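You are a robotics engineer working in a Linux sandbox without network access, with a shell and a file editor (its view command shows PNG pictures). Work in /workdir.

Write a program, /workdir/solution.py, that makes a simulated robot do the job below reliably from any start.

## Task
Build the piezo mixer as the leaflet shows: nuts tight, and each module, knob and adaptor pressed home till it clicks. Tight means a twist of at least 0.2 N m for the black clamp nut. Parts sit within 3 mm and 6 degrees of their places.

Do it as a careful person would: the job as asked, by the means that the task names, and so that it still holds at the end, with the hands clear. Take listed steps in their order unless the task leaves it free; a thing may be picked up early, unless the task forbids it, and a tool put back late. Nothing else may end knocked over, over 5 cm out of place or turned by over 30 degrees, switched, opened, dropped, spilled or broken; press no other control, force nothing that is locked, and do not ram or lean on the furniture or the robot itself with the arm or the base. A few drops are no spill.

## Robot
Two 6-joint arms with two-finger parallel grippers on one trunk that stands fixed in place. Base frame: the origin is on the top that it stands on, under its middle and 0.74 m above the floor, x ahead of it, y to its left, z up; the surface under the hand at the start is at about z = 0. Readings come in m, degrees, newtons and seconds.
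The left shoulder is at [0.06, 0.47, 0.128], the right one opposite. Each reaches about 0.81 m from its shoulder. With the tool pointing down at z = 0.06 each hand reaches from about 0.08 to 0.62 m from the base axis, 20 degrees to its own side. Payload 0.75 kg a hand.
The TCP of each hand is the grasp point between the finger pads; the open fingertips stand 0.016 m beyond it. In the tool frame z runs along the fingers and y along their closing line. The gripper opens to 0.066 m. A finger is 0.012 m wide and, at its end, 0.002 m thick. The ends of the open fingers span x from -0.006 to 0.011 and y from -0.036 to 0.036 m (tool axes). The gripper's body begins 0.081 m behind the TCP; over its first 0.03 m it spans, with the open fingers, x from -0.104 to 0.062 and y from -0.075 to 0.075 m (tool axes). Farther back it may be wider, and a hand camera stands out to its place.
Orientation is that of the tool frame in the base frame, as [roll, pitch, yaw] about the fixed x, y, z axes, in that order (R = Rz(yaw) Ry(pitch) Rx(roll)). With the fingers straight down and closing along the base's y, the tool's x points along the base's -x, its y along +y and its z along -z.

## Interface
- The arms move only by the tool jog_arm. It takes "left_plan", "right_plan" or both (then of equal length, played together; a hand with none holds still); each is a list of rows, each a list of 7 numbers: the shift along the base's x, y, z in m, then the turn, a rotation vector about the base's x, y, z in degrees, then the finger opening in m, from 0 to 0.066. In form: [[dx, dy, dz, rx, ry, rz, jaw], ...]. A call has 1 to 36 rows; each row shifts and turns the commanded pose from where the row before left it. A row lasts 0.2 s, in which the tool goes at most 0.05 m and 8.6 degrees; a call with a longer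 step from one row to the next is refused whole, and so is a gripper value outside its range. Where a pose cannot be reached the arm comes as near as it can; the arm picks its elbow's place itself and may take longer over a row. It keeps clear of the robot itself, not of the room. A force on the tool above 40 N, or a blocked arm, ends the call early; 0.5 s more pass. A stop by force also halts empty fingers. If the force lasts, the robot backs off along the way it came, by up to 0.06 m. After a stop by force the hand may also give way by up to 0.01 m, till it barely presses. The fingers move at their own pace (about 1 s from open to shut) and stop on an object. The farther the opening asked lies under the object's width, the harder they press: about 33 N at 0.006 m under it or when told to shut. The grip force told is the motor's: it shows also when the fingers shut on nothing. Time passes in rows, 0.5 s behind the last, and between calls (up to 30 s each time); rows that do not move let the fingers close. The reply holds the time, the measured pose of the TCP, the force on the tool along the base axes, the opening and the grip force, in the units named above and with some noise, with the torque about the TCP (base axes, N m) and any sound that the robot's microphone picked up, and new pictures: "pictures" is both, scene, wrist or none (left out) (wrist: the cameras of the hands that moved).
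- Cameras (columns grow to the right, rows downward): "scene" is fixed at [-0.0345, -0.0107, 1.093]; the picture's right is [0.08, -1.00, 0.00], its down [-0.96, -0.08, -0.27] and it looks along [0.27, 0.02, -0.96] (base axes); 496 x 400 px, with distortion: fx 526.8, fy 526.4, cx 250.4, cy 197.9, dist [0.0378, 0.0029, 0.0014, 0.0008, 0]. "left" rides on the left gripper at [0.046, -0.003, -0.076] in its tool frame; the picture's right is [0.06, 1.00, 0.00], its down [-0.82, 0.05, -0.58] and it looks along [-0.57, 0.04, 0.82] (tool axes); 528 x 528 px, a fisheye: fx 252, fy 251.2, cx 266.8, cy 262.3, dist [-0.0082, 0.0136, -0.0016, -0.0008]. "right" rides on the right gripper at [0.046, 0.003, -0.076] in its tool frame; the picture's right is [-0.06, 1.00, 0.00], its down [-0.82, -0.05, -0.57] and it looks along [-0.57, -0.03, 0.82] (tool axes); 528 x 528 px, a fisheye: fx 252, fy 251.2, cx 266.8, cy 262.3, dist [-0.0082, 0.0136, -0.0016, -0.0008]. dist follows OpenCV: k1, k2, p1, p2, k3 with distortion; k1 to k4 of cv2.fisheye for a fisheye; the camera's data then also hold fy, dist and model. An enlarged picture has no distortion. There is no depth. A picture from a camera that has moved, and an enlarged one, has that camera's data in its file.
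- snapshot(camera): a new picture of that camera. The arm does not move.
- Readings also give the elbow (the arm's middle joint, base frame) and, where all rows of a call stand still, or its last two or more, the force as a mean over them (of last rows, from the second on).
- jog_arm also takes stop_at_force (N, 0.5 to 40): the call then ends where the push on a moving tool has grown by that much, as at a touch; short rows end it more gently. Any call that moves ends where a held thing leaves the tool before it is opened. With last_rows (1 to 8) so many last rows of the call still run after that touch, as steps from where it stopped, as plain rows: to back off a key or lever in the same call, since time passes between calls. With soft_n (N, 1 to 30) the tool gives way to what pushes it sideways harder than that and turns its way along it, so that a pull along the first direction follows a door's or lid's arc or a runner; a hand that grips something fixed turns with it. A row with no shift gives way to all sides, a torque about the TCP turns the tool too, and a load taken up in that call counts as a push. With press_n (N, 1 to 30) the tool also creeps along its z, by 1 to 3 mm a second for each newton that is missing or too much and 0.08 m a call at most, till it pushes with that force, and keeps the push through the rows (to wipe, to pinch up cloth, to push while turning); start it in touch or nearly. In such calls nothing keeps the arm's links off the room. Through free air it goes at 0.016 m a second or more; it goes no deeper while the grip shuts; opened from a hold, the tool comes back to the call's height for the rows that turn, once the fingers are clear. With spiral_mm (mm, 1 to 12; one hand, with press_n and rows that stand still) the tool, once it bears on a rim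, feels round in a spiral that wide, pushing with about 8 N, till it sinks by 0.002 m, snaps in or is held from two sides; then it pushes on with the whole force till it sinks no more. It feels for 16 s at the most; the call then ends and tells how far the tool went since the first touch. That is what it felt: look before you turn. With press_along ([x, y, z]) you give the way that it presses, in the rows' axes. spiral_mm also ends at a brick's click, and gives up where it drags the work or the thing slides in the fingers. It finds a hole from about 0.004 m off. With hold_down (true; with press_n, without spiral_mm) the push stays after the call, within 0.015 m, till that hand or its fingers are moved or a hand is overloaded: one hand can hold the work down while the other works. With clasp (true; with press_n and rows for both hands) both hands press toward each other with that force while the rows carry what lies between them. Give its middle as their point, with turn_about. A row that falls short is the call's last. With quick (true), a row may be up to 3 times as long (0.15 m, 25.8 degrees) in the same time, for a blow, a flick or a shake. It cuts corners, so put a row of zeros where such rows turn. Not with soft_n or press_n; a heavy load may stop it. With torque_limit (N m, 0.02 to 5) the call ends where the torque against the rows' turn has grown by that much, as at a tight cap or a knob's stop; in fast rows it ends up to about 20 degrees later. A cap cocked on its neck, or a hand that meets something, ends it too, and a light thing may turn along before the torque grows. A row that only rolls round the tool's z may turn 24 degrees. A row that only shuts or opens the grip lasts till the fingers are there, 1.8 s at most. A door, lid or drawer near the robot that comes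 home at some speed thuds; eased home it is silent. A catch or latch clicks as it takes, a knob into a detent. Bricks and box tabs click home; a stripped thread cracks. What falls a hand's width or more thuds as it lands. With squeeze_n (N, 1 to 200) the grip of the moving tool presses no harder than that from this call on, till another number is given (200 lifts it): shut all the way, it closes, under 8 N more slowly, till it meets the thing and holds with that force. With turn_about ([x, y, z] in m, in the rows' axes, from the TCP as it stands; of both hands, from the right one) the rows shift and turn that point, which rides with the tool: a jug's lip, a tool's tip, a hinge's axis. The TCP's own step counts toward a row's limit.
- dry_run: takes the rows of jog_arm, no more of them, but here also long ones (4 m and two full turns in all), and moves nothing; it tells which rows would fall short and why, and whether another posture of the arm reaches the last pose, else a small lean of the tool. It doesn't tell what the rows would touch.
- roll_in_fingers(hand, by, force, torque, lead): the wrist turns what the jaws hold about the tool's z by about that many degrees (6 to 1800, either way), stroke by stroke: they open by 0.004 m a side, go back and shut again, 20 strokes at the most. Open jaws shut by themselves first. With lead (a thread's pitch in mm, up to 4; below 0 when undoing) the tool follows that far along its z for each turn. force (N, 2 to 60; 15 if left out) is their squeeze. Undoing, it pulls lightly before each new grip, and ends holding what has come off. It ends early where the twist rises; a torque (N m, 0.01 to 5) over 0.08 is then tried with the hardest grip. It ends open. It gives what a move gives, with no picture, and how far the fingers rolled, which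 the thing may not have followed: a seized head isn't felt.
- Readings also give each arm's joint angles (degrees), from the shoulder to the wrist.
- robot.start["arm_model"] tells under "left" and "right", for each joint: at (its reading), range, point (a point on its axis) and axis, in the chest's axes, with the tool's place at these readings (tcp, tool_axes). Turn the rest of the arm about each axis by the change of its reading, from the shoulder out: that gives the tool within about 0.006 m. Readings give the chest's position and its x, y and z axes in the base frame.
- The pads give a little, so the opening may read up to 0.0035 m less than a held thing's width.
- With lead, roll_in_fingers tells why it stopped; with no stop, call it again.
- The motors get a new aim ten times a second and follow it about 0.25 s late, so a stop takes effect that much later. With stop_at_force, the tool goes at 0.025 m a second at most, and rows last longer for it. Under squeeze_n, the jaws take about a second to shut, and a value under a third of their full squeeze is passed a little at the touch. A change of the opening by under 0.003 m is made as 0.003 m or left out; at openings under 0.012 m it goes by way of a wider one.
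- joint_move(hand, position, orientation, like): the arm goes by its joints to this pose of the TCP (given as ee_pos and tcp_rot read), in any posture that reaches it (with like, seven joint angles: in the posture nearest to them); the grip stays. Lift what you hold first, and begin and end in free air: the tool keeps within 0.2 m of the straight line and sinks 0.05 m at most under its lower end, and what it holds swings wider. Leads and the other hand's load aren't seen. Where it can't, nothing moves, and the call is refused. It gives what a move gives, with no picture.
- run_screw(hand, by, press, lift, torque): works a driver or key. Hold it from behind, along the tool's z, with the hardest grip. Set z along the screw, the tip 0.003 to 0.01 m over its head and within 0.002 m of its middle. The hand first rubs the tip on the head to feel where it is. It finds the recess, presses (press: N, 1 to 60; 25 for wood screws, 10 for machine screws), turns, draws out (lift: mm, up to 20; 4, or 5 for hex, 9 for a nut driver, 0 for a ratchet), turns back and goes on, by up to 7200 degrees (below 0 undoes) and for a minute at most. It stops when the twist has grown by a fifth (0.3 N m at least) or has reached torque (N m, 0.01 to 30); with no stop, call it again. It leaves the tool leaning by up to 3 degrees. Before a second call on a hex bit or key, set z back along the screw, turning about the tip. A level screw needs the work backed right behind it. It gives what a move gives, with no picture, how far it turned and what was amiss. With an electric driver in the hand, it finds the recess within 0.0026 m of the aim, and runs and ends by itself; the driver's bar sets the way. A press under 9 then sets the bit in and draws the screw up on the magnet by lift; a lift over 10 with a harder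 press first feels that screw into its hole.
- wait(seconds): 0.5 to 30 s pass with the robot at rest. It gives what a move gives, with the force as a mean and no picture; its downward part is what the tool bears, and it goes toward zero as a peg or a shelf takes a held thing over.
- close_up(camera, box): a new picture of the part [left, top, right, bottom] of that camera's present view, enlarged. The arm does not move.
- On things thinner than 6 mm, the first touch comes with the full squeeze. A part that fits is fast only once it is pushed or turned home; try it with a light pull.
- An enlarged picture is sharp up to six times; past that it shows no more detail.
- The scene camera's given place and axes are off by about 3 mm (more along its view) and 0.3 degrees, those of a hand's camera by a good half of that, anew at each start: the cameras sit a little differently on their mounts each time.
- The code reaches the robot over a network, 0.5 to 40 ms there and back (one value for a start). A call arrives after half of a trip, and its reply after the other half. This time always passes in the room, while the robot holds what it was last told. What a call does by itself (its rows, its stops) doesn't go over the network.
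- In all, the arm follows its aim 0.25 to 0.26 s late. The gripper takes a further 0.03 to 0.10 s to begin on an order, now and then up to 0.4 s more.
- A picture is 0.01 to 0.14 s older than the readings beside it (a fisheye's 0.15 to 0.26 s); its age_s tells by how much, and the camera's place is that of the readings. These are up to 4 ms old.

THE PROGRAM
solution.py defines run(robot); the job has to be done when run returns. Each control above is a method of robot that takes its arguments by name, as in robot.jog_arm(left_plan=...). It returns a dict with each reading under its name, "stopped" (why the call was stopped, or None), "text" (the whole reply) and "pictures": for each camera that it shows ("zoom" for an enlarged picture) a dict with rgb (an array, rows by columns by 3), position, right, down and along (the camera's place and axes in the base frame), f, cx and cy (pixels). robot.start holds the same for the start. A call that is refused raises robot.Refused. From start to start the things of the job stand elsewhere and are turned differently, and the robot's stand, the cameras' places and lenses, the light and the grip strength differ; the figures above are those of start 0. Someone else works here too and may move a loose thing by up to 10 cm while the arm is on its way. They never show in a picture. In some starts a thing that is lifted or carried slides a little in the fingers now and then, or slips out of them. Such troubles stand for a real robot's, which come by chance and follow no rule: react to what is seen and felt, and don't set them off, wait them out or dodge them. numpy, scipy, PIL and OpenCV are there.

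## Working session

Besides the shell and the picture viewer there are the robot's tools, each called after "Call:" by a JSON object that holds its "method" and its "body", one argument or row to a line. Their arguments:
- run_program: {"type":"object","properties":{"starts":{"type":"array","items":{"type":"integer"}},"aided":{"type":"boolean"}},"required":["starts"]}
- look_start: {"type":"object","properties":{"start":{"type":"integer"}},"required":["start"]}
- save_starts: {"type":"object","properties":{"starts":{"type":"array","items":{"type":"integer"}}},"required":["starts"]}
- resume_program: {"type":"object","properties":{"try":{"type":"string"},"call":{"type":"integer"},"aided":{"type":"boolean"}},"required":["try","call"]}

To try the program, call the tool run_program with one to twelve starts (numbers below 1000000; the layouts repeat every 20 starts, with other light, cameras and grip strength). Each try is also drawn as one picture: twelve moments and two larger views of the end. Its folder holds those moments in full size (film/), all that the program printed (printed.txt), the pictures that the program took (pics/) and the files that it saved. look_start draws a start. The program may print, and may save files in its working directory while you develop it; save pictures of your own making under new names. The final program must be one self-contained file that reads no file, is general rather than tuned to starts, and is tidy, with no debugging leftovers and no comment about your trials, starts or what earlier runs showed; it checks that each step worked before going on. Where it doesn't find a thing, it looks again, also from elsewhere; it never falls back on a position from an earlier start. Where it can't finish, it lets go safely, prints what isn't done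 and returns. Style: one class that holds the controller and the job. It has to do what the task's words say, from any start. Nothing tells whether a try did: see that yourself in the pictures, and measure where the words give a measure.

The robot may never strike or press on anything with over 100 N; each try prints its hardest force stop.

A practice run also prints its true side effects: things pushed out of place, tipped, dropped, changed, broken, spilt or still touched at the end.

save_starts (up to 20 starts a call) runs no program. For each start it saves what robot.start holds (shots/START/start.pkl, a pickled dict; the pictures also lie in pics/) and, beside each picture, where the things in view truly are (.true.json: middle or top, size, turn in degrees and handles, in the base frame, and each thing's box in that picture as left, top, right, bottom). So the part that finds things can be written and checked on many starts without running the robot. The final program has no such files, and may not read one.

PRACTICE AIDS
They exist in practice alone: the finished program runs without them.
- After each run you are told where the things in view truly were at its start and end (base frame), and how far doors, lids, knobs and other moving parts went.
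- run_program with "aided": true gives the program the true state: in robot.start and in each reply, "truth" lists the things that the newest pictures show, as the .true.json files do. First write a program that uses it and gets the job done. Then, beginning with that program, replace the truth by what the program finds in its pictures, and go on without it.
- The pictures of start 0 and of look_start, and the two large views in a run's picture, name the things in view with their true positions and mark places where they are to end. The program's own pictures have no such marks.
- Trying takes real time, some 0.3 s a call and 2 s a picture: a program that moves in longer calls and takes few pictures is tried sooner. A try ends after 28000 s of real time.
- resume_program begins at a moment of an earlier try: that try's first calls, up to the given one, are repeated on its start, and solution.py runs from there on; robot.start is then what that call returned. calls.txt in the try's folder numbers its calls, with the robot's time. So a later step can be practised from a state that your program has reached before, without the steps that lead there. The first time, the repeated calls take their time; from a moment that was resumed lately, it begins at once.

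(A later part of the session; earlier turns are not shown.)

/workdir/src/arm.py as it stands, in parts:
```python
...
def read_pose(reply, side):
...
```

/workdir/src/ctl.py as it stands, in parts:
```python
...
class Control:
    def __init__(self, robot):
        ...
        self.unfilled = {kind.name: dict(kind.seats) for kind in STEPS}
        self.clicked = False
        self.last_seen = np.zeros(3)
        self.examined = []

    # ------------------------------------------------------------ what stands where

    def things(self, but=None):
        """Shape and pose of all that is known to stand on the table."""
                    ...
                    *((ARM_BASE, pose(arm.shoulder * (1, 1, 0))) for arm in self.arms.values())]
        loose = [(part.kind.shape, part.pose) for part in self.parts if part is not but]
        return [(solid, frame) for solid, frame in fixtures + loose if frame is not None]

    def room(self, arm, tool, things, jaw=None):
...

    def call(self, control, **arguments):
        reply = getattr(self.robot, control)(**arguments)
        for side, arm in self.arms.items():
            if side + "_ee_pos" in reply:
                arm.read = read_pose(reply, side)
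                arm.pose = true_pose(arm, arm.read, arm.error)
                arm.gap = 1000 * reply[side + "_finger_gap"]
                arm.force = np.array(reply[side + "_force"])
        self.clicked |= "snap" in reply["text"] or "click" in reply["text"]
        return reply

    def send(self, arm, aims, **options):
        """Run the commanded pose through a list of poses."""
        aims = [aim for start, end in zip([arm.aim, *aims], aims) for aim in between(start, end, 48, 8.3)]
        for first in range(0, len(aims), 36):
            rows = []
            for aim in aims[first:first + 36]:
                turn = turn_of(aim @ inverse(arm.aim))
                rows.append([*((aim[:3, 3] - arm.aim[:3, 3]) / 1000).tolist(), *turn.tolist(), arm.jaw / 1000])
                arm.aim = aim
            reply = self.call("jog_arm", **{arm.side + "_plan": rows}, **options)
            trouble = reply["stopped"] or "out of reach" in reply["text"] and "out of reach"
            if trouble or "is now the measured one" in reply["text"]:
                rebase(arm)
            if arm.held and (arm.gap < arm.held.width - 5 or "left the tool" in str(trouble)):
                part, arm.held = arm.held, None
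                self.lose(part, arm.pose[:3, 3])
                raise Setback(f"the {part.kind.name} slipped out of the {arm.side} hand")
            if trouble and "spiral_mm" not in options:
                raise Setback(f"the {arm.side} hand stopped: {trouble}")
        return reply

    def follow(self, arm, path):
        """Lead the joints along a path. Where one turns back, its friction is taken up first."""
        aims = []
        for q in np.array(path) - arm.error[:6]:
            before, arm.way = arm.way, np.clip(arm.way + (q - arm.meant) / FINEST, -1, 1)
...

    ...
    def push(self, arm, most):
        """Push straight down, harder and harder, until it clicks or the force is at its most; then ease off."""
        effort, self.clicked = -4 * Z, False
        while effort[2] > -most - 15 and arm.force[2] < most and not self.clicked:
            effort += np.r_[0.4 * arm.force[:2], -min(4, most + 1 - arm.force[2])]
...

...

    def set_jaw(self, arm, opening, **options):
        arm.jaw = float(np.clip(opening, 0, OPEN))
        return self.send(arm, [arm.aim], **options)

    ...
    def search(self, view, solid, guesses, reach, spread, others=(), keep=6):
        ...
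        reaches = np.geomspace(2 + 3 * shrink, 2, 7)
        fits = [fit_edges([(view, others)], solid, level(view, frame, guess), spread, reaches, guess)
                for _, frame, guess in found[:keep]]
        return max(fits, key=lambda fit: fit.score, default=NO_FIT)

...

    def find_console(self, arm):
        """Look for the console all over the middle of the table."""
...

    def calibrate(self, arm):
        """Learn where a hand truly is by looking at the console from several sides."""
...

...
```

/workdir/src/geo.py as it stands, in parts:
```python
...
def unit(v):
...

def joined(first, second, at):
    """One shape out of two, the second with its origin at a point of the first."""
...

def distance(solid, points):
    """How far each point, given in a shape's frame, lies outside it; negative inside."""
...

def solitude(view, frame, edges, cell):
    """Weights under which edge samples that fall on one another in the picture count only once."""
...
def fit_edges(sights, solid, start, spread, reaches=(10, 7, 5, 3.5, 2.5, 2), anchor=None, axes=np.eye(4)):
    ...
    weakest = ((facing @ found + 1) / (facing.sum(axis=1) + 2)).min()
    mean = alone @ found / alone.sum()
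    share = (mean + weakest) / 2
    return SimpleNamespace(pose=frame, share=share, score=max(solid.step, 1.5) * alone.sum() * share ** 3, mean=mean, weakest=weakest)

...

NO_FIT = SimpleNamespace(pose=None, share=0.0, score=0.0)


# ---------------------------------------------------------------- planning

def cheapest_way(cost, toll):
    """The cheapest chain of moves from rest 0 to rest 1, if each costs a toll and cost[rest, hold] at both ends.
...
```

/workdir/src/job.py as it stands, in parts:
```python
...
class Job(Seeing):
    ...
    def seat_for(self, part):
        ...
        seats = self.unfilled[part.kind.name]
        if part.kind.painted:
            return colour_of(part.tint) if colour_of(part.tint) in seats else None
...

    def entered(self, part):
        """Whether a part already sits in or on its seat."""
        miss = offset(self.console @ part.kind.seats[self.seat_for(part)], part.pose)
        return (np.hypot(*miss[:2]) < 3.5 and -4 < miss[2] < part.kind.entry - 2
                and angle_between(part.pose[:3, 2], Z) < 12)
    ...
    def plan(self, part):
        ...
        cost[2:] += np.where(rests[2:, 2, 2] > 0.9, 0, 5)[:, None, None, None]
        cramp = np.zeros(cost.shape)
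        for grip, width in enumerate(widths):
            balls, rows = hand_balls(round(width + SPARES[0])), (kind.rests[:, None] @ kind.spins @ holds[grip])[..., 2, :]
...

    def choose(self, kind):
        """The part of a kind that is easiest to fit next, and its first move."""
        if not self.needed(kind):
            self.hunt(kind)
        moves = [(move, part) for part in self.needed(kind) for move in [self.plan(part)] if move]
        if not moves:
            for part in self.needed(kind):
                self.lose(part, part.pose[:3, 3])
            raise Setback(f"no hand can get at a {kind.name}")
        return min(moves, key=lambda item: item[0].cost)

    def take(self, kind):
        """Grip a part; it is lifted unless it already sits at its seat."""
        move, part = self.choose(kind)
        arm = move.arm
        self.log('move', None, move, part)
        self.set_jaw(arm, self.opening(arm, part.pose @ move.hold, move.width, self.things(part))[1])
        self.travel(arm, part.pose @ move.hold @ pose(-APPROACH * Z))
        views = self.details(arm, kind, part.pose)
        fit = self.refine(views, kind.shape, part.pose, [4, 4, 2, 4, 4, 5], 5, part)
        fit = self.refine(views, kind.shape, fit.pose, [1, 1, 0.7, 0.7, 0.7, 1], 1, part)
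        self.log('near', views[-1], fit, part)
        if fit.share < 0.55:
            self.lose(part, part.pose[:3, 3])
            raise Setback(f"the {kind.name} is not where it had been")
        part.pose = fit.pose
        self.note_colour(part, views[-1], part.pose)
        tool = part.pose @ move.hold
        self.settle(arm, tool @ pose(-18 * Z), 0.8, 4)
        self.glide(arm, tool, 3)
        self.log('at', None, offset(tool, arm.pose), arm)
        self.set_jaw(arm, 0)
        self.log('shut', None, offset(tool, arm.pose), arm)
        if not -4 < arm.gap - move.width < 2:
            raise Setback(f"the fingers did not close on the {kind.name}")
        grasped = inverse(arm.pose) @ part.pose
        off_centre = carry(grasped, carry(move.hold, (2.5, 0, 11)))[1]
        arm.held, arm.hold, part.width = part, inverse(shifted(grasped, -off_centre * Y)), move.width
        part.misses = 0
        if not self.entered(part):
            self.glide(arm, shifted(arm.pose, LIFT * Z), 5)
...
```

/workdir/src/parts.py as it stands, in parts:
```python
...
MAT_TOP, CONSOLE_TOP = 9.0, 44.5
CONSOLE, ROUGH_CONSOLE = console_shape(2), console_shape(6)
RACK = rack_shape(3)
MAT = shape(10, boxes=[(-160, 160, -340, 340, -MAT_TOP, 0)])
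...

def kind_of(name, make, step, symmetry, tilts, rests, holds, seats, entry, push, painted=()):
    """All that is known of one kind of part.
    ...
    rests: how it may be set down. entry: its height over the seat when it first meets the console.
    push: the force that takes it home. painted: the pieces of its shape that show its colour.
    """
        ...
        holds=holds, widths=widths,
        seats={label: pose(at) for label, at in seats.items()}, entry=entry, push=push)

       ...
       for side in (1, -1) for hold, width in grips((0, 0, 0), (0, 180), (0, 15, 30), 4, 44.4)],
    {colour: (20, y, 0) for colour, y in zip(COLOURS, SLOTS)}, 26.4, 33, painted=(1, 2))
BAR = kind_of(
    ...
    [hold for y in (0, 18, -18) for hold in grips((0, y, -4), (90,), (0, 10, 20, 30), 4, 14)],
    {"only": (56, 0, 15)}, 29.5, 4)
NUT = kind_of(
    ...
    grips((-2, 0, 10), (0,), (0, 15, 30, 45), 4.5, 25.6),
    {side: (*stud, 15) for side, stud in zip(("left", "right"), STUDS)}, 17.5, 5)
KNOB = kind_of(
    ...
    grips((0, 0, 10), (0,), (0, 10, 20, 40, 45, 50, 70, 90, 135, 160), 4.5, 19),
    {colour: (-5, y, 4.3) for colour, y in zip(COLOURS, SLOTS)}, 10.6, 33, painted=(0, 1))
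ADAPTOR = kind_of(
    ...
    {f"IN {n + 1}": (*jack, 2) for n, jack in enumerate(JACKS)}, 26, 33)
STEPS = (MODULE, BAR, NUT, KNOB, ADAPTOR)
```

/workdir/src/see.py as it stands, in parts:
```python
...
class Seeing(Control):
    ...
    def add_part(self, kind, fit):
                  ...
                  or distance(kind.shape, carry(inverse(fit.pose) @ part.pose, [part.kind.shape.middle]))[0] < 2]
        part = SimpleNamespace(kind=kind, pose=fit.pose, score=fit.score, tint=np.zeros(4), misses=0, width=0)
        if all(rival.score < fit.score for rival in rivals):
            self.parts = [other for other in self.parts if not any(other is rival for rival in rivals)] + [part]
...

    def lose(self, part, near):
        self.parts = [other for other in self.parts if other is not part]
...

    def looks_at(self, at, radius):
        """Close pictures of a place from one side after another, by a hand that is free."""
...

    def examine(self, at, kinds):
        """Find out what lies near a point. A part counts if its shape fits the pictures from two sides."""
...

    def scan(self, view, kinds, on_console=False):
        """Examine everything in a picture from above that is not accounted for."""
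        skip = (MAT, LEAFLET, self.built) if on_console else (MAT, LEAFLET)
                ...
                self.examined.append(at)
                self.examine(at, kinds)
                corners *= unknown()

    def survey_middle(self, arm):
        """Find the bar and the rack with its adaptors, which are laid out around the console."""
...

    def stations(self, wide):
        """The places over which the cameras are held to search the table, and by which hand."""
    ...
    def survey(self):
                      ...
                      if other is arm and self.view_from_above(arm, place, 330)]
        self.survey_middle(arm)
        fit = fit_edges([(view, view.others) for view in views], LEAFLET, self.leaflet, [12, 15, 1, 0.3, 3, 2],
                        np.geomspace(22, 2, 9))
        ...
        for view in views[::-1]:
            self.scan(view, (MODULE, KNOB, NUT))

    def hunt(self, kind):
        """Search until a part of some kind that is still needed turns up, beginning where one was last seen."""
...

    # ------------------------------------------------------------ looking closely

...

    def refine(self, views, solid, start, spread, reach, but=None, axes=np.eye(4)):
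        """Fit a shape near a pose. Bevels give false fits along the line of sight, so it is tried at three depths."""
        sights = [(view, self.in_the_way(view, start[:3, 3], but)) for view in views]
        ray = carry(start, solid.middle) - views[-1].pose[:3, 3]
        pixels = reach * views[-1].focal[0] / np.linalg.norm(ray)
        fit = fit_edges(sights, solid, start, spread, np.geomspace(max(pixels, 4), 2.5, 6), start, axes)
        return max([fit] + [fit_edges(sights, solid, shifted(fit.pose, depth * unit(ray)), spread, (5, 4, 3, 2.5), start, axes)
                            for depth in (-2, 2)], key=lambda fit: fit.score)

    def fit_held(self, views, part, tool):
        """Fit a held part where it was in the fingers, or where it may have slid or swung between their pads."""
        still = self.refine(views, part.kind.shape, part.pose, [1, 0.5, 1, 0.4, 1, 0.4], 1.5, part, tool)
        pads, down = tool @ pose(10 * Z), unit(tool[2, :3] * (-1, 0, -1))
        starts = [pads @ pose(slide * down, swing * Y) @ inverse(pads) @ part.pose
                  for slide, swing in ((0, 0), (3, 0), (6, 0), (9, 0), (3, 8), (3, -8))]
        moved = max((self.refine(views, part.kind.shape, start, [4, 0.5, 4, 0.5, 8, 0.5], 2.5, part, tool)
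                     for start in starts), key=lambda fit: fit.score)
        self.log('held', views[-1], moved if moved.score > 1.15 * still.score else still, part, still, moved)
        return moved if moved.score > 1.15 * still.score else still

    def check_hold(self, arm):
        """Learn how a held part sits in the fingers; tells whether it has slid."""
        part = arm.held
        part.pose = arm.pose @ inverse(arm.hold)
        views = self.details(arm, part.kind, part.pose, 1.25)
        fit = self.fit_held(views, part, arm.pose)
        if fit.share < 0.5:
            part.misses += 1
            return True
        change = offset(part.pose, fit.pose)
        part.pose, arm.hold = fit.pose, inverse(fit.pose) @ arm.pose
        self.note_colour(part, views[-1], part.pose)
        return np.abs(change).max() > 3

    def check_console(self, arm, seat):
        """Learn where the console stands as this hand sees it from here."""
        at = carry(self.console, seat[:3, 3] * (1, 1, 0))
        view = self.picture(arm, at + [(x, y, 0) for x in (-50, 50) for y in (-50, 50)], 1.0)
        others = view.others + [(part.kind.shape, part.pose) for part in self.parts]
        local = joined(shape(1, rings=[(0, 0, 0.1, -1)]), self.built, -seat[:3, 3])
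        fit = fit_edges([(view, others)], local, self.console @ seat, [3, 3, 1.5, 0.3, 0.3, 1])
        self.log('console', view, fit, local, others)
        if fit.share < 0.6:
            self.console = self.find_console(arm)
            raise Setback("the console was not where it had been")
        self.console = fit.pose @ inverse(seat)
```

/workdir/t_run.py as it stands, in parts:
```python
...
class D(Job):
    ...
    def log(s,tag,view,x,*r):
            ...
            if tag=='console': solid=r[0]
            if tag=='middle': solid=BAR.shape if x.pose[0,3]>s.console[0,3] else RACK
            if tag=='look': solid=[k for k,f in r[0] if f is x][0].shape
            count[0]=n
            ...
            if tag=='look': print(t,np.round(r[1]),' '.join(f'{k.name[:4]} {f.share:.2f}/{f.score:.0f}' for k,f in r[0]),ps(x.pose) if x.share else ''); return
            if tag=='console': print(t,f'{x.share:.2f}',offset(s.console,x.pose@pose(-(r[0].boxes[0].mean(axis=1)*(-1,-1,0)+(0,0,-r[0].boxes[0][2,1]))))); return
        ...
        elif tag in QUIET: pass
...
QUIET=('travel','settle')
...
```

```bash
cd /workdir && cp -r src old/v2 && cat > tmp/e_a.py <<'EOF'
from tmp.ed import *
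# ---- control
sub('ctl.py','''        self.clicked = False
        self.last_seen = np.zeros(3)
        self.examined = []
''','''        self.clicked = False
        self.setbacks = 0      # since a part last went home
        self.attempt = None    # the arm and the pose at which it is about to work
        self.failures = []     # the attempts that went wrong
        self.last_seen = None  # where a part went missing
        self.examined = []
''')
cut('ctl.py','    def call(self, control','    def follow(','''    def call(self, control, **arguments):
        try:
            reply = getattr(self.robot, control)(**arguments)
        except self.robot.Refused as refusal:
            raise Setback(f"the robot refused a call: {refusal}") from None
        for side, arm in self.arms.items():
            if side + "_ee_pos" in reply:
                arm.read = read_pose(reply, side)
                arm.pose = true_pose(arm, arm.read, arm.error)
                arm.gap = 1000 * reply[side + "_finger_gap"]
                arm.force = np.array(reply[side + "_force"])
                if arm.held:
                    arm.held.pose = arm.pose @ inverse(arm.hold)
        self.clicked |= "snap" in reply["text"] or "click" in reply["text"]
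        return reply

    def send(self, arm, aims, **options):
        """Run the commanded pose through a list of poses."""
        aims = [arm.aim] + [aim for start, end in zip([arm.aim, *aims], aims) for aim in between(start, end, 48, 8.3)]
        for first in range(0, len(aims) - 1, 36):
            batch = aims[first:first + 37]
            rows = [[*((end - start)[:3, 3] / 1000).tolist(), *turn_of(end @ inverse(start)).tolist(), arm.jaw / 1000]
                    for start, end in zip(batch, batch[1:])]
            reply = self.call("jog_arm", **{arm.side + "_plan": rows}, **options)
            arm.aim = batch[-1]
            trouble = reply["stopped"] or "out of reach" in reply["text"] and "out of reach"
            if trouble or "is now the measured one" in reply["text"]:
                rebase(arm)
            if arm.held and (arm.gap < arm.held.width - 5 or "left the tool" in str(trouble)):
                part, arm.held, self.attempt = arm.held, None, None
                self.lose(part)
                raise Setback(f"the {part.kind.name} slipped out of the {arm.side} hand")
            if trouble and "spiral_mm" not in options:
                raise Setback(f"the {arm.side} hand stopped: {trouble}")

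''')
sub('ctl.py','for q in np.array(path) - arm.error[:6]:','for q in np.clip(path, arm.low - 5, arm.high + 5) - arm.error[:6]:')
sub('ctl.py','''        effort, self.clicked = -4 * Z, False
''','''        effort = -4 * Z
''')
sub('ctl.py','''        return self.send(arm, [arm.aim], **options)''','''        self.send(arm, [arm.aim])''')
sub('ctl.py','def set_jaw(self, arm, opening, **options):','def set_jaw(self, arm, opening):')
cut('ctl.py','    def find_console(','    def calibrate(','''    def sure(self, fit, least=0.55):
        """Whether a fit is good enough. After setbacks less is asked, as the light may hide some edges."""
        return fit.share > least - 0.03 * min(self.setbacks, 5)

    def find_console(self, arm):
        """Look for the console all over the middle of the table."""
        best = NO_FIT
        for x, y in ((320, 50), (260, 120), (380, 120)):
            self.view_from_above(arm, np.array([x, y * arm.sign, CONSOLE_TOP]), 290, -15 * arm.sign)
            guesses = [pose((x + dx, dy, CONSOLE_TOP), yaw * Z)
                       for dx in (0, -70, 70) for dy in (0, -80, 80) for yaw in range(-30, 31, 5)]
            fit = self.search(self.picture(arm), self.built, guesses, 45, [60, 60, 15, 5, 5, 6], self.loose(), 10)
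            best = max(best, fit, key=lambda fit: fit.share)
            if best.share > 0.7:
                break
        if not self.sure(best, 0.5):
            raise Setback("the console is not to be seen")
        return best.pose

''')
sub('ctl.py','''        loose = [(part.kind.shape, part.pose) for part in self.parts if part is not but]
        return [(solid, frame) for solid, frame in fixtures + loose if frame is not None]
''','''        return [(solid, frame) for solid, frame in fixtures if frame is not None] + self.loose(but)

    def loose(self, but=None):
        return [(part.kind.shape, part.pose) for part in self.parts if part is not but]

    def lose(self, part):
        """Forget a part that is no longer where it was known to be."""
        self.parts = [other for other in self.parts if other is not part]
        self.last_seen = part.pose[:3, 3]
''')
sub('parts.py','CONSOLE, ROUGH_CONSOLE = console_shape(2), console_shape(6)\nRACK = rack_shape(3)','CONSOLE, RACK = console_shape(2), rack_shape(3)')
sub('parts.py','(-5, y, 4.3) for colour, y in zip(COLOURS, SLOTS)}, 10.6','(-5, y, 5) for colour, y in zip(COLOURS, SLOTS)}, 9.9')
# ---- seeing
cut('see.py','    def lose(','    def looks_at(','')
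sub('see.py','tint=np.zeros(4), misses=0, width=0)','tint=np.zeros(4),\n                               width=0, misses=0, pushes=0, fast=False)')
cut('see.py','    def looks_at(','    def examine(','''    def nearest_arm(self, at):
        return min(self.arms.values(), key=lambda arm: np.linalg.norm(at - arm.shoulder) + 80 * arm.parked)

    def looks_at(self, at, radius):
        """Close pictures of a place from one side after another."""
        arm = self.nearest_arm(at)
        if arm.jaw < OPEN:
            self.set_jaw(arm, OPEN)
        for turn in np.roll((40, -40, -120, 120, 0, 180), -self.setbacks):
            if self.view_from_above(arm, at, 190, wrapped(heading(at - arm.shoulder) + turn), ahead=18):
                yield self.picture(arm, at + radius * np.array([X, -X, Y, -Y]), 1.0)

''')
sub('see.py','''    def scan(self, view, kinds, on_console=False):
        """Examine everything in a picture from above that is not accounted for."""''','''    def sights(self, view, on_console=False):
        """The places in a picture from above that show something not accounted for."""''')
sub('see.py','''                self.examine(at, kinds)
                corners *= unknown()''','''                yield at
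                corners *= unknown()''')
cut('see.py','    def survey_middle(','    def stations(','''    def find_long(self, solid, guess):
        """Look for the bar or the rack at a pose, and then all around it."""
        arm = self.nearest_arm(guess[:3, 3])
        for away, reach, turn in ((250, 25, 6), (300, 110, 30)):
            self.view_from_above(arm, guess[:3, 3], away, ahead=10)
            view = self.picture(arm, carry(guess, solid.edges[:, :3]), 1.2) if reach < 30 else self.picture(arm)
            fit = self.search(view, solid, [guess @ pose(turn=yaw * Z) for yaw in range(-turn, turn + 1, 3)], reach,
                              [reach, reach, 1.5, 0.5, 0.5, 4], [(self.built, self.console)])
            self.log('middle', view, fit, solid)
            if self.sure(fit, 0.6 if solid is BAR.shape else 0.5):
                return fit
        return NO_FIT

    def find_bar(self):
        fit = self.find_long(BAR.shape, self.console @ pose((124, 0, -17.5)))
        if fit.share:
            self.add_part(BAR, fit)

    def find_rack(self):
        """Find the rack; the adaptors that are known to stand in it go with it."""
        fit = self.find_long(RACK, self.rack)
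        if fit.share:
            for part in self.parts:
                if part.kind is ADAPTOR and distance(RACK, carry(inverse(self.rack), [part.pose[:3, 3]]))[0] < 4:
                    part.pose = fit.pose @ inverse(self.rack) @ part.pose
            self.rack = fit.pose

''')
sub('see.py','''        self.survey_middle(arm)
''','''        self.rack = self.console @ pose((-125, 0, -7.5))
        for y in RACK_HOLES:
            self.add_part(ADAPTOR, SimpleNamespace(pose=self.rack @ pose(y * Y), score=0))
        self.find_rack()
        self.find_bar()
''')
sub('see.py','''            self.scan(view, (MODULE, KNOB, NUT))
''','''            for at in self.sights(view):
                self.examine(at, (MODULE, KNOB, NUT))
''')
cut('see.py','    def hunt(','    # ------------------------------------------------------------ looking closely','''    def look_into(self, kind, socket):
        """Enter the part that stands in a seat or in the rack, if there is one."""
        for view in itertools.islice(self.looks_at(socket[:3, 3] + 15 * Z, 10 + 1.3 * kind.shape.radius), 2):
            fit = self.fit_in_socket([view], kind, socket)
            self.log('socket', view, fit, SimpleNamespace(kind=kind, pose=socket, tint=np.zeros(4)))
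            if self.sure(fit, 0.65):
                return self.note_colour(self.add_part(kind, fit), view, fit.pose)

    def hunt(self, kind):
        """Search until each empty seat of a kind has its part, beginning where one went missing."""
        near = (self.console[:3, 3] if self.last_seen is None else self.last_seen) * (1, 1, 0) + 10 * Z
        self.last_seen, self.examined = None, []
        sockets = [self.console @ seat for seat in self.unfilled[kind.name].values()]
        if kind is BAR:
            self.find_bar()
        if kind is ADAPTOR:
            self.find_rack()
            sockets += [self.rack @ pose(y * Y) for y in RACK_HOLES]
        for socket in sorted(sockets, key=lambda socket: np.linalg.norm(socket[:3, 3] - near)):
            close = np.linalg.norm(socket[:2, 3] - near[:2]) < 20 + 40 * self.setbacks
            taken = any(np.linalg.norm((part.pose - socket)[:2, 3]) < 6 for part in self.needed(kind))
            if close and not taken and self.lacking(kind):
                self.look_into(kind, socket)
        kinds = [kind] + [other for other in (MODULE, KNOB, NUT) if other is not kind and self.unfilled[other.name]]
        by_distance = lambda places: sorted(places, key=lambda place: np.linalg.norm(place[1] - near))
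        places = [(self.nearest_arm(near), near), *by_distance(self.stations(False)), *by_distance(self.stations(True))]
        for arm, place in places:
            if not self.lacking(kind):
                return
            if self.view_from_above(arm, place, 300, (0, 40, -40)[self.setbacks % 3]):
                self.set_jaw(arm, OPEN)
                view = self.picture(arm)
                self.log('hunt', view, NO_FIT)
                passes = (False, True)[:1 + (np.linalg.norm(place - self.console[:3, 3]) < 220)]
                for at in itertools.chain(*(self.sights(view, on_console) for on_console in passes)):
                    self.examine(at, kinds)
                    if not self.lacking(kind):
                        return

''')
cut('see.py','    def refine(','    def fit_held(','''    def refine(self, views, solid, start, spread, reach, but=None, axes=np.eye(4)):
        """Fit a shape near a pose. Bevels give false fits along the line of sight, so it is tried at three depths."""
        sights = [(view, self.in_the_way(view, start[:3, 3], but)) for view in views]
        ray = carry(start, solid.middle) - views[-1].pose[:3, 3]
        pixels = reach * views[-1].focal[0] / np.linalg.norm(ray)
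        fit = fit_edges(sights, solid, start, spread, np.geomspace(max(pixels, 4), 2.5, 6), start, axes)
        return best_of(fit, *(fit_edges(sights, solid, shifted(fit.pose, depth * unit(ray)), spread, (5, 4, 3, 2.5), start, axes)
                              for depth in (-2, 2)))

    def fit_near(self, views, part):
        """Fit a part that another hand, or this one from elsewhere, may have seen some millimetres off."""
        solid, ray = part.kind.shape, unit(part.pose[:3, 3] - views[-1].pose[:3, 3])
        fit = self.refine(views, solid, part.pose, [4, 4, 3, 3, 3, 5], 5, part)
        starts = [shifted(part.pose, fit.pose[:3, 3] - part.pose[:3, 3] + depth * ray) for depth in (-8, -4, 4, 8)]
        fit = best_of(fit, *(self.refine(views, solid, start, [3, 3, 3, 3, 3, 5], 2.5, part) for start in starts))
        return self.refine(views, solid, fit.pose, [1, 1, 0.7, 0.7, 0.7, 1], 1, part)

    def fit_in_socket(self, views, kind, socket, but=None):
        """Fit a part that stands in its seat or in the rack, however deep."""
        return best_of(*(self.refine(views, kind.shape, socket @ pose(height * Z), [0.8, 0.8, 3, 1.5, 1.5, 1], 2, but)
                         for height in np.arange(-4, kind.entry, 4)))

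''')
cut('see.py','    def fit_held(',None,'''    def fit_held(self, views, part, tool):
        """Fit a held part where it was in the fingers, or where it may have slid or swung between their pads."""
        solid, pads, down = part.kind.shape, tool @ pose(10 * Z), unit(tool[2, :3] * (-1, 0, -1))
        still = best_of(*(self.refine(views, solid, shifted(part.pose, side * tool[:3, 1]), [1, 0.7, 1, 0.4, 1, 0.4], 1.5,
                                      part, tool) for side in (0, -1.3, 1.3)))
        starts = [pads @ pose(slide * down, swing * Y) @ inverse(pads) @ still.pose
                  for slide, swing in ((0, 0), (3, 0), (6, 0), (9, 0), (3, 8), (3, -8))]
        moved = best_of(*(self.refine(views, solid, start, [4, 0.7, 4, 0.5, 8, 0.5], 2.5, part, tool) for start in starts))
        self.log('held', views[-1], moved if moved.score > 1.15 * still.score else still, part, still, moved)
        return moved if moved.score > 1.15 * still.score else still

    def check_hold(self, arm):
        """Learn how a held part sits in the fingers; tells how far it has slid, or None if it is not to be seen."""
        part = arm.held
        views = self.details(arm, part.kind, part.pose, 1.25)
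        fit = self.fit_held(views, part, arm.pose)
        if not self.sure(fit, 0.5):
            return None
        change = offset(part.pose, fit.pose)
        part.pose, arm.hold = fit.pose, inverse(fit.pose) @ arm.pose
        self.note_colour(part, views[-1], part.pose)
        return np.abs(change).max()

    def check_console(self, arm, seat):
        """Learn where the console stands as this hand sees it from here."""
        at = carry(self.console, seat[:3, 3] * (1, 1, 0))
        view = self.picture(arm, at + [(x, y, 0) for x in (-50, 50) for y in (-50, 50)], 1.0)
        around, start = moved(self.built, -seat[:3, 3]), self.console @ seat
        fit = fit_edges([(view, view.others + self.loose())], around, start, [3, 3, 1.5, 0.3, 0.3, 1])
        if fit.share < 0.6:
            wider = self.search(view, around, [start @ pose(turn=yaw * Z) for yaw in (0, -3, 3)], 20,
                                [15, 15, 1.5, 0.3, 0.3, 3], self.loose())
            fit = wider if wider.score > 1.2 * fit.score else fit
        self.log('console', view, fit, around, start)
        if not self.sure(fit, 0.45):
            self.console = self.find_console(arm)
            raise Setback("the console was not where it had been")
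        self.console = fit.pose @ inverse(seat)
''')
sub('see.py','still.pose\n                  for slide','still.pose\n                  for slide')
s=open('src/see.py').read().replace('moved = best_of','slid = best_of').replace("moved if moved.score > 1.15 * still.score else still","slid if slid.score > 1.15 * still.score else still").replace('part, still, moved)','part, still, slid)'); open('src/see.py','w').write(s)
cut('geo.py','def joined(','def distance(','''def moved(solid, by):
    rods = [rod + np.array([by[0], by[1], 0, by[2], by[2]]) for rod in solid.rods]
    return solid_of(solid.step, solid.boxes + by[:, None], rods, solid.edges + np.r_[by, 0, 0, 0])


def joined(first, second):
    return solid_of(first.step, np.vstack([first.boxes, second.boxes]), first.rods + second.rods,
                    np.vstack([first.edges, second.edges]))


''')
sub('geo.py','''NO_FIT = SimpleNamespace(pose=None, share=0.0, score=0.0)
''','''NO_FIT = SimpleNamespace(pose=None, share=0.0, score=0.0)


def best_of(*fits):
    return max(fits, key=lambda fit: fit.score, default=NO_FIT)
''')
sub('ctl.py','''        fits = [fit_edges([(view, others)], solid, level(view, frame, guess), spread, reaches, guess)
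                for _, frame, guess in found[:keep]]
        return max(fits, key=lambda fit: fit.score, default=NO_FIT)''','''        return best_of(*(fit_edges([(view, others)], solid, level(view, frame, guess), spread, reaches, guess)
                         for _, frame, guess in found[:keep]))''')
sub('geo.py','def solitude(view, frame, edges, cell):','def solitude(frame, edges, cell):')
sub('geo.py','solitude(view, ','solitude(',0)
sub('geo.py','''    mean = alone @ found / alone.sum()
    share = (mean + weakest) / 2
''','''    share = (alone @ found / alone.sum() + weakest) / 2
''')
sub('geo.py',', mean=mean, weakest=weakest)',')')
# ---- job
sub('job.py','''    def entered(self, part):''','''    def lacking(self, kind):
        """Whether no part is known for one of the empty seats."""
        found = self.needed(kind)
        return len({self.seat_for(part) for part in found} if kind.painted else found) < len(self.unfilled[kind.name])

    def entered(self, part):''')
sub('job.py','''        miss = offset(self.console @ part.kind.seats[self.seat_for(part)], part.pose)
        return (np.hypot''','''        if not self.seat_for(part):
            return False
        miss = offset(self.console @ part.kind.seats[self.seat_for(part)], part.pose)
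        return (np.hypot''')
sub('job.py','''        cramp = np.zeros(cost.shape)
''','''        for arm, tool in self.failures:
            alike = np.abs(tools - tool)
            cost[:, :, int(arm is arms[1])] += 15 * ((alike[..., :3, 3] < 15).all(axis=-1)
                                                     & (alike[..., :3, :3] < 0.4).all(axis=(-1, -2)))
        cramp = np.zeros(cost.shape)
''')
cut('job.py','    def choose(',None,'''    def choose(self, kind):
        """The part of a kind that is easiest to fit next, and its first move."""
        if self.lacking(kind) and (self.last_seen is not None or not self.needed(kind)):
            self.hunt(kind)
        if not self.needed(kind):
            raise Setback(f"no {kind.name} is to be found")
        moves = [(move, part) for part in self.needed(kind) for move in [self.plan(part)] if move]
        if not moves:
            for part in self.needed(kind):
                self.lose(part)
            raise Setback(f"no hand can get at a {kind.name}")
        return min(moves, key=lambda item: item[0].cost - 100 * self.entered(item[1]))

    def take(self, kind):
        """Grip a part; it is lifted unless it already sits at its seat."""
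        move, part = self.choose(kind)
        arm = move.arm
        self.log('move', None, move, part)
        self.attempt = arm, part.pose @ move.hold
        self.set_jaw(arm, self.opening(arm, part.pose @ move.hold, move.width, self.things(part))[1])
        self.travel(arm, part.pose @ move.hold @ pose(-APPROACH * Z))
        views = self.details(arm, kind, part.pose)
        fit = self.fit_near(views, part)
        self.log('near', views[-1], fit, part)
        if not self.sure(fit):
            self.lose(part)
            raise Setback(f"the {kind.name} is not where it had been")
        part.pose = fit.pose
        self.note_colour(part, views[-1], part.pose)
        tool = part.pose @ move.hold
        self.settle(arm, tool @ pose(-18 * Z), 0.8, 4)
        self.glide(arm, tool, 3)
        self.log('at', None, offset(tool, arm.pose), arm)
        if offset(arm.pose, tool)[2] > 3 and arm.force[2] > 8:
            self.lose(part)
            raise Setback(f"the fingers met something on their way to the {kind.name}")
        self.set_jaw(arm, 0)
        self.log('shut', None, offset(tool, arm.pose), arm)
        if not -4 < arm.gap - move.width < 2:
            raise Setback(f"the fingers did not close on the {kind.name}")
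        grasped = inverse(arm.pose) @ part.pose
        off_centre = carry(grasped, carry(move.hold, (2.5, 0, 11)))[1]
        arm.held, arm.hold = part, inverse(shifted(grasped, -off_centre * Y))
        part.width, part.misses = move.width, 0
        if not self.entered(part) or part.pushes % 3 == 2 and kind is not NUT:
            part.fast = False
            self.glide(arm, shifted(arm.pose, LIFT * Z), 5)
            self.check_hold(arm)
        return arm

    def release(self, arm):
        """Open the fingers and draw them back."""
        part, arm.held = arm.held, None
        self.set_jaw(arm, self.opening(arm, arm.pose, part.width, self.things(part))[1])
        self.glide(arm, arm.pose @ pose(-APPROACH * Z), 6)

    def set_down(self, arm, depth):
        """Lower the held part until something bears it, and let go."""
        self.lower(arm, depth)
        self.bear(arm, np.zeros(3))
        self.log('down', None, arm.held.pose[:3, 3], arm)
        self.release(arm)

    def deliver(self, arm):
        """Take the held part to its seat, or to a place from where it can be gripped better."""
        part, kind = arm.held, arm.held.kind
        if self.entered(part):
            return self.send_home(arm, self.seat_for(part))
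        move = self.plan(part)
        if not move:
            raise Setback(f"there is no place for the {kind.name}")
        self.log('move', None, move, part)
        self.attempt = arm, move.goal @ arm.hold
        self.travel(arm, shifted(move.goal, LIFT * Z) @ arm.hold)
        slide = self.check_hold(arm)
        if slide is None and move.seat:
            part.misses += 1
            raise Setback(f"the {kind.name} is not to be seen in the fingers")
        if slide and slide > 3:
            return None
        if not move.seat:
            self.settle(arm, shifted(move.goal, 12 * Z) @ arm.hold, 2, 2)
            return self.set_down(arm, 27)
        if self.seat_for(part) == move.seat or not kind.painted:
            self.check_console(arm, kind.seats[move.seat])
            self.enter(arm, move)
            self.send_home(arm, move.seat)

    def enter(self, arm, move):
        """Lower the held part into the mouth of its seat."""
        part, kind = arm.held, arm.held.kind
        seat = kind.seats[move.seat]
        spin = min(kind.spins, key=lambda spin: np.abs(offset(self.console @ seat @ spin, move.goal)[3:]).sum())
        over = lambda height: self.console @ seat @ pose(height * Z) @ spin @ arm.hold
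        height = lambda: offset(self.console @ seat, part.pose)[2]
        self.settle(arm, over(kind.entry + 10), 1, 2)
        self.check_hold(arm)
        self.check_console(arm, seat)
        self.settle(arm, over(kind.entry + 3.5), 0.35, 8)
        self.log('over', None, offset(over(kind.entry + 3.5), arm.pose), arm)
        self.clicked = False
        self.glide(arm, over(kind.entry - 5.5), 1.5)
        self.log('in', None, offset(over(kind.entry - 5.5), arm.pose), arm)
        if height() > kind.entry - 2.5:
            self.send(arm, [arm.aim] * 8, press_n=9, press_along=[0, 0, -1], spiral_mm=3)
            self.log('spiral', None, offset(over(0), arm.pose), arm)
        part.fast = self.clicked
        if height() > kind.entry - 2.5 and not part.fast:
            part.misses += 1
            self.glide(arm, over(LIFT), 5)
            raise Setback(f"the {kind.name} did not go in")
        if height() > 12:
            self.glide(arm, shifted(intended(arm), (11 - height()) * Z), 2)
            self.log('deep', None, offset(over(11), arm.pose), arm)

    def tighten(self, arm, seat):
        """Run the held nut down its stud; tells whether it came tight twice over."""
        self.lower(arm, 12)
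        self.bear(arm, np.zeros(3))
        stud = self.console @ seat
        tool = pose(carry(stud, (0, 0, 21)), stud[:3, :3]) @ hand_pose((0, 0, 0), heading(-arm.pose[:3, 0] @ stud[:3, :3]))
        tight = 0
        for _ in range(12):
            self.set_jaw(arm, 40)
            self.settle(arm, tool, 1, 2)
            self.log('ready', None, offset(tool, arm.pose), arm)
            reply = self.call("roll_in_fingers", hand=arm.side, by=540, lead=1.5, force=15, torque=TWIST)
            rebase(arm)
            self.log('roll', None, offset(tool, arm.pose), reply["text"].split("fingers rolled")[-1].replace("\\n", " "), arm)
            tight = tight + 1 if "twist" in str(reply["stopped"]) else 0
            if tight == 2:
                break
        arm.held.pose = stud
        arm.hold = inverse(stud) @ arm.pose
        return tight == 2

    def send_home(self, arm, name):
        """Press, lay or screw the held part home, let go of it and see whether it sits right."""
        part, kind = arm.held, arm.held.kind
        seat = kind.seats[name]
        part.pushes += 1
        if kind is NUT:
            part.fast = self.tighten(arm, seat)
        elif kind is BAR:
            part.fast = self.lower(arm, 20)
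            self.bear(arm, np.zeros(3))
        else:
            self.clicked = part.fast
            try:
                self.push(arm, PUSH)
            finally:
                part.fast = self.clicked
        self.log('home', None, offset(self.console @ seat, part.pose), arm, part.fast)
        self.release(arm)
        self.check_console(arm, seat)
        views = self.details(arm, kind, part.pose)
        fit = self.fit_in_socket(views, kind, self.console @ seat, part)
        miss = offset(self.console @ seat, fit.pose)
        self.log('seated', views[-1], fit, part, miss, part.tint)
        if self.sure(fit):
            part.pose = fit.pose
            home = miss[2] < 2.5 if part.fast else miss[2] < 1 and part.pushes > 1 and kind is not NUT
        else:
            home = part.fast
        if not home:
            raise Setback(f"the {kind.name} is not quite home")
        self.built = joined(self.built, moved(kind.rough, seat[:3, 3]))
        self.parts = [other for other in self.parts if other is not part]
        del self.unfilled[kind.name][name]
        self.setbacks, self.failures = 0, []

    def recover(self):
        """Get a hand that has met trouble back into free air."""
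        for arm in self.arms.values():
            if arm.parked or arm.held and self.entered(arm.held):
                continue
            if not arm.held:
                self.set_jaw(arm, max(arm.jaw, arm.gap + SPARES[1]))
            if self.room(arm, arm.pose, self.things(arm.held)) < 15 or np.linalg.norm(arm.force) > 15:
                self.glide(arm, shifted(arm.pose, LIFT * Z) if arm.held else arm.pose @ pose(-APPROACH * Z), 6)

    def step(self, kind):
        """Fit all parts of one kind."""
        troubled = False
        for _ in range(8 * len(kind.seats) + 20):
            if not self.unfilled[kind.name] or self.setbacks > 12:
                break
            try:
                if troubled:
                    self.recover()
                troubled, self.attempt = False, None
                self.deliver(next((arm for arm in self.arms.values() if arm.held), None) or self.take(kind))
            except Setback as setback:
                print(f"Trying again: {setback}.")
                troubled = True
                self.setbacks += 1
                self.failures += [self.attempt] if self.attempt else []
        if self.unfilled[kind.name]:
            raise Setback(f"a {kind.name} would not go on")

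    def withdraw(self, arm):
        """Put down what a hand still holds and take it out of the way."""
        try:
            if arm.held:
                self.set_down(arm, 0 if self.entered(arm.held) else arm.held.pose[2, 3] + 10)
            self.park(arm)
        except Setback as setback:
            print(f"The {arm.side} hand stays where it is: {setback}.")

    def run(self):
        try:
            self.survey()
            for kind in STEPS:
                self.step(kind)
        except Setback as setback:
            print(f"Giving up: {setback}.")
        for arm in sorted(self.arms.values(), key=lambda arm: arm.parked):
            self.withdraw(arm)
        undone = [f"{kind} ({', '.join(seats)})" for kind, seats in self.unfilled.items() if seats]
        print("Not done: " + "; ".join(undone) if undone else "The mixer is built.")
''')
sub('parts.py','STEPS = (','PUSH, TWIST = 33, 0.35  # the most with which a part is pressed home (N), and a nut\'s torque (N m)\nSTEPS = (')
s=open('src/parts.py').read()
s=s.replace('seats, entry, push, painted=()','seats, entry, painted=()').replace('    push: the force that takes it home. painted:','    painted:').replace('entry=entry, push=push)','entry=entry)')
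s=s.replace('26.4, 33, painted','26.4, painted').replace('29.5, 4)','29.5)').replace('17.5, 5)','17.5)').replace('9.9, 33, painted','9.9, painted').replace('26, 33)','26)')
open('src/parts.py','w').write(s)
# ---- driver
sub('/workdir/t_run.py',"            if tag=='middle': solid=BAR.shape if x.pose[0,3]>s.console[0,3] else RACK\n","            if tag=='middle': solid=r[0]\n")
cut('/workdir/t_run.py',"            if tag=='console': print(","            print(t,nm(p) if p","            if tag=='console': print(t,f'{x.share:.2f}',offset(r[1],x.pose)); return\n")
sub('/workdir/t_run.py',"QUIET=('travel','settle')","QUIET=('travel','settle','lower','push')")
EOF
python tmp/e_a.py && grep -n "self.press\|ROUGH\|kind.push\|self.scan" src/*.py; cat solution.py; python -c "import solution"
```

```text
import sys; sys.path.insert(0,'/workdir')
from t_run import *
D.stop_after=None
```

```bash
cd /workdir && python - <<'EOF'
from tmp.ed import *
sub('job.py','''            part.fast = self.lower(arm, 20)
            self.bear(arm, np.zeros(3))''','''            self.lower(arm, 20)
            self.bear(arm, np.zeros(3))
            part.fast = offset(self.console @ seat, part.pose)[2] < 3''')
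EOF
python -m pyflakes src/job.py 2>/dev/null | grep -v "import \*\|may be undefined"
```

```text
(no output)
```

Call:
{"method": "run_program", "body": {
  "starts": [4,0,13,7],
  "aided": true
}}

```text
start 4: the program ran to its end; ended at 1886 s after 783 calls; force stops 0; side effects: none; picture: runs/035_start4/film.png
truly, at the start (base frame, m): locking bar middle [0.448, -0.04, 0.021], turned -90.0 degrees; red module middle [0.427, 0.324, 0.016], turned 80.0 degrees; yellow module middle [0.37, -0.205, 0.032], turned -94.0 degrees; green module middle [0.37, 0.195, 0.032], turned -88.0 degrees; blue module middle [0.371, -0.27, 0.032], turned -90.0 degrees; white module middle [0.37, 0.13, 0.032], turned -86.0 degrees; red gain knob middle [0.255, 0.356, 0.009], turned 178.0 degrees; yellow gain knob middle [0.31, 0.324, 0.009], turned -54.0 degrees; green gain knob middle [0.192, -0.232, 0.018], turned -42.0 degrees; blue gain knob middle [0.221, 0.262, 0.018], turned 10.0 degrees; white master knob middle [0.335, -0.313, 0.018], turned 120.0 degrees; gold jack adaptor middle [0.199, 0.026, 0.041], turned -88.0 degrees; gold jack adaptor middle [0.199, -0.018, 0.041], turned -89.0 degrees; gold jack adaptor middle [0.199, -0.062, 0.041], turned -91.0 degrees; gold jack adaptor middle [0.199, -0.106, 0.041], turned -91.0 degrees; black clamp nut middle [0.427, -0.344, 0.016], turned 58.0 degrees
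truly, at the end (base frame, m): locking bar middle [0.38, -0.04, 0.055], turned 90.0 degrees; red module middle [0.346, 0.032, 0.042], turned -90.0 degrees; yellow module middle [0.346, -0.004, 0.042], turned -90.0 degrees; green module middle [0.345, -0.04, 0.042], turned -90.0 degrees; blue module middle [0.345, -0.076, 0.042], turned -90.0 degrees; white module middle [0.345, -0.112, 0.042], turned -90.0 degrees; red gain knob middle [0.255, 0.356, 0.009], turned 178.0 degrees; yellow gain knob middle [0.31, 0.324, 0.009], turned -54.0 degrees; green gain knob middle [0.192, -0.232, 0.018], turned -42.0 degrees; blue gain knob middle [0.221, 0.262, 0.018], turned 10.0 degrees; white master knob middle [0.335, -0.313, 0.018], turned 120.0 degrees; gold jack adaptor middle [0.199, 0.026, 0.041], turned -88.0 degrees; gold jack adaptor middle [0.199, -0.018, 0.041], turned -89.0 degrees; gold jack adaptor middle [0.199, -0.062, 0.041], turned -91.0 degrees; gold jack adaptor middle [0.199, -0.106, 0.041], turned -91.0 degrees; black clamp nut middle [0.37, -0.181, 0.016], turned 136.0 degrees
Trying again: the locking bar is not quite home.
Trying again: the right hand stopped: out of reach.
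Trying again: the clamp nut is not to be seen in the fingers.
Trying again: the clamp nut is not to be seen in the fingers.
Trying again: the clamp nut did not go in.
Trying again: the clamp nut did not go in.
Trying again: the clamp nut did not go in.
Trying again: the clamp nut did not go in.
Trying again: the clamp nut did not go in.
Trying again: the clamp nut did not go in.
Trying again: the clamp nut did not go in.
Trying again: the clamp nut did not go in.
end calls 783 cpu 125 left {'clamp nut': ['left', 'right'], 'knob': ['red', 'yellow', 'green', 'blue', 'white'], 'adaptor': ['IN 1', 'IN 2', 'IN 3', 'IN 4']}

start 0: the program ran to its end; ended at 1400 s after 534 calls; force stops 0; side effects: none; picture: runs/035_start0/film.png
truly, at the start (base frame, m): locking bar middle [0.448, 0.01, 0.021], turned -90.0 degrees; red module middle [0.4, 0.361, 0.023], turned 120.0 degrees; yellow module middle [0.37, -0.155, 0.032], turned -94.0 degrees; green module middle [0.383, 0.23, 0.025], turned -93.0 degrees; blue module middle [0.376, -0.214, 0.025], turned -83.0 degrees; white module middle [0.496, 0.285, 0.019], turned 0.0 degrees; red gain knob middle [0.138, 0.221, 0.009], turned -92.0 degrees; yellow gain knob middle [0.209, 0.254, 0.018], turned 142.0 degrees; green gain knob middle [0.25, -0.299, 0.018], turned 130.0 degrees; blue gain knob middle [0.312, 0.194, 0.018], turned -51.0 degrees; white master knob middle [0.253, -0.378, 0.009], turned -55.0 degrees; gold jack adaptor middle [0.199, 0.076, 0.041], turned -88.0 degrees; gold jack adaptor middle [0.199, 0.032, 0.041], turned -89.0 degrees; gold jack adaptor middle [0.199, -0.012, 0.041], turned -91.0 degrees; gold jack adaptor middle [0.199, -0.056, 0.041], turned -91.0 degrees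; black clamp nut middle [0.532, -0.345, 0.007], turned 4.0 degrees
truly, at the end (base frame, m): locking bar middle [0.446, 0.011, 0.021], turned -90.0 degrees; red module middle [0.346, 0.082, 0.042], turned -90.0 degrees; yellow module middle [0.346, 0.046, 0.042], turned -91.0 degrees; green module middle [0.345, 0.01, 0.042], turned -90.0 degrees; blue module middle [0.345, -0.026, 0.042], turned -90.0 degrees; white module middle [0.345, -0.062, 0.042], turned -90.0 degrees; red gain knob middle [0.138, 0.221, 0.009], turned -92.0 degrees; yellow gain knob middle [0.209, 0.254, 0.018], turned 142.0 degrees; green gain knob middle [0.25, -0.299, 0.018], turned 130.0 degrees; blue gain knob middle [0.312, 0.194, 0.018], turned -51.0 degrees; white master knob middle [0.253, -0.378, 0.009], turned -55.0 degrees; gold jack adaptor middle [0.199, 0.076, 0.041], turned -88.0 degrees; gold jack adaptor middle [0.199, 0.032, 0.041], turned -89.0 degrees; gold jack adaptor middle [0.199, -0.012, 0.041], turned -91.0 degrees; gold jack adaptor middle [0.199, -0.056, 0.041], turned -91.0 degrees; black clamp nut middle [0.532, -0.345, 0.007], turned 4.0 degrees
Trying again: the module slipped out of the left hand.
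Trying again: the right hand has no free way.
Trying again: the module is not where it had been.
Trying again: the right hand has no free way.
Trying again: the right hand has no free way.
Trying again: the right hand has no free way.
Trying again: there is no place for the locking bar.
Trying again: there is no place for the locking bar.
Trying again: there is no place for the locking bar.
Trying again: there is no place for the locking bar.
Trying again: there is no place for the locking bar.
Trying again: there is no place for the locking bar.
end calls 534 cpu 120 left {'locking bar': ['only'], 'clamp nut': ['left', 'right'], 'knob': ['red', 'yellow', 'green', 'blue', 'white'], 'adaptor': ['IN 1', 'IN 2', 'IN 3', 'IN 4']}

start 13: the program ran to its end; ended at 3577 s after 1056 calls; force stops 0; side effects: none; picture: runs/035_start13/film.png
truly, at the start (base frame, m): locking bar middle [0.448, -0.04, 0.021], turned -90.0 degrees; red module middle [0.374, 0.305, 0.023], turned 65.0 degrees; yellow module middle [0.414, -0.244, 0.025], turned -153.0 degrees; green module middle [0.465, 0.226, 0.025], turned 76.0 degrees; blue module middle [0.489, -0.363, 0.021], turned -29.0 degrees; white module middle [0.37, 0.13, 0.032], turned -86.0 degrees; red gain knob middle [0.181, 0.259, 0.018], turned -62.0 degrees; yellow gain knob middle [0.302, 0.235, 0.018], turned -125.0 degrees; green gain knob middle [0.298, -0.4, 0.009], turned -175.0 degrees; blue gain knob middle [0.295, 0.128, 0.018], turned -97.0 degrees; white master knob middle [0.211, -0.331, 0.018], turned 50.0 degrees; gold jack adaptor middle [0.199, 0.026, 0.041], turned -88.0 degrees; gold jack adaptor middle [0.199, -0.018, 0.041], turned -89.0 degrees; gold jack adaptor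 middle [0.199, -0.062, 0.041], turned -91.0 degrees; gold jack adaptor middle [0.199, -0.106, 0.041], turned -91.0 degrees; black clamp nut middle [0.368, -0.33, 0.016], turned -178.0 degrees
truly, at the end (base frame, m): locking bar middle [0.385, -0.027, 0.055], turned -87.0 degrees; red module middle [0.346, 0.044, 0.042], turned -88.0 degrees; yellow module middle [0.348, 0.008, 0.042], turned -87.0 degrees; green module middle [0.35, -0.028, 0.042], turned -87.0 degrees; blue module middle [0.351, -0.064, 0.042], turned -87.0 degrees; white module middle [0.353, -0.1, 0.042], turned -87.0 degrees; red gain knob middle [0.321, 0.043, 0.059], turned -13.0 degrees; yellow gain knob middle [0.323, 0.007, 0.059], turned -86.0 degrees; green gain knob middle [0.324, -0.029, 0.059], turned 92.0 degrees; blue gain knob middle [0.326, -0.065, 0.059], turned -59.0 degrees; white master knob middle [0.328, -0.101, 0.059], turned 18.0 degrees; gold jack adaptor middle [0.272, 0.041, 0.052], turned -95.0 degrees; gold jack adaptor middle [0.274, 0.005, 0.052], turned -96.0 degrees; gold jack adaptor middle [0.275, -0.031, 0.052], turned -96.0 degrees; gold jack adaptor middle [0.277, -0.067, 0.052], turned -98.0 degrees; black clamp nut middle [0.39, -0.132, 0.068], turned -127.0 degrees
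Trying again: the clamp nut is not quite home.
end calls 1056 cpu 173 left {}

start 7: the program ran to its end; ended at 8717 s after 2701 calls; force stops 0; side effects: none; picture: runs/035_start7/film.png
truly, at the start (base frame, m): locking bar middle [0.498, 0.01, 0.021], turned -90.0 degrees; red module middle [0.47, 0.401, 0.016], turned 98.0 degrees; yellow module middle [0.421, -0.155, 0.032], turned -94.0 degrees; green module middle [0.523, 0.271, 0.025], turned -103.0 degrees; blue module middle [0.421, -0.22, 0.032], turned -90.0 degrees; white module middle [0.42, 0.18, 0.032], turned -86.0 degrees; red gain knob middle [0.058, 0.112, 0.009], turned -84.0 degrees; yellow gain knob middle [0.256, 0.217, 0.018], turned 136.0 degrees; green gain knob middle [0.328, -0.145, 0.018], turned -71.0 degrees; blue gain knob middle [0.307, 0.385, 0.009], turned -22.0 degrees; white master knob middle [0.404, -0.411, 0.009], turned -154.0 degrees; gold jack adaptor middle [0.249, 0.076, 0.041], turned -88.0 degrees; gold jack adaptor middle [0.249, 0.032, 0.041], turned -89.0 degrees; gold jack adaptor middle [0.249, -0.012, 0.041], turned -91.0 degrees; gold jack adaptor middle [0.249, -0.056, 0.041], turned -91.0 degrees; black clamp nut middle [0.468, -0.338, 0.011], turned -82.0 degrees
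truly, at the end (base frame, m): locking bar middle [0.427, -0.031, 0.055], turned -95.0 degrees; red module middle [0.399, 0.043, 0.042], turned -95.0 degrees; yellow module middle [0.396, 0.007, 0.042], turned -95.0 degrees; green module middle [0.392, -0.029, 0.042], turned -95.0 degrees; blue module middle [0.389, -0.065, 0.042], turned -95.0 degrees; white module middle [0.386, -0.101, 0.042], turned -95.0 degrees; red gain knob middle [0.058, 0.112, 0.009], turned -84.0 degrees; yellow gain knob middle [0.259, 0.218, 0.018], turned 137.0 degrees; green gain knob middle [0.319, -0.155, 0.018], turned -51.0 degrees; blue gain knob middle [0.307, 0.385, 0.009], turned -22.0 degrees; white master knob middle [0.404, -0.411, 0.009], turned -154.0 degrees; gold jack adaptor middle [0.253, 0.077, 0.041], turned -88.0 degrees; gold jack adaptor middle [0.253, 0.033, 0.041], turned -89.0 degrees; gold jack adaptor middle [0.253, -0.011, 0.041], turned -90.0 degrees; gold jack adaptor middle [0.253, -0.055, 0.041], turned -90.0 degrees; black clamp nut middle [0.418, -0.138, 0.068], turned 120.0 degrees
Trying again: the locking bar is not quite home.
Trying again: the console was not where it had been.
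Trying again: the clamp nut is not where it had been.
Trying again: the right hand stopped: out of reach.
Trying again: the clamp nut is not to be seen in the fingers.
Trying again: the clamp nut is not to be seen in the fingers.
Trying again: the clamp nut is not where it had been.
Trying again: the clamp nut slipped out of the right hand.
Trying again: the right hand has no free way.
Trying again: the console was not where it had been.
Trying again: no clamp nut is to be found.
Trying again: no clamp nut is to be found.
end calls 2701 cpu 438 left {'clamp nut': ['left'], 'knob': ['red', 'yellow', 'green', 'blue', 'white'], 'adaptor': ['IN 1', 'IN 2', 'IN 3', 'IN 4']}
```

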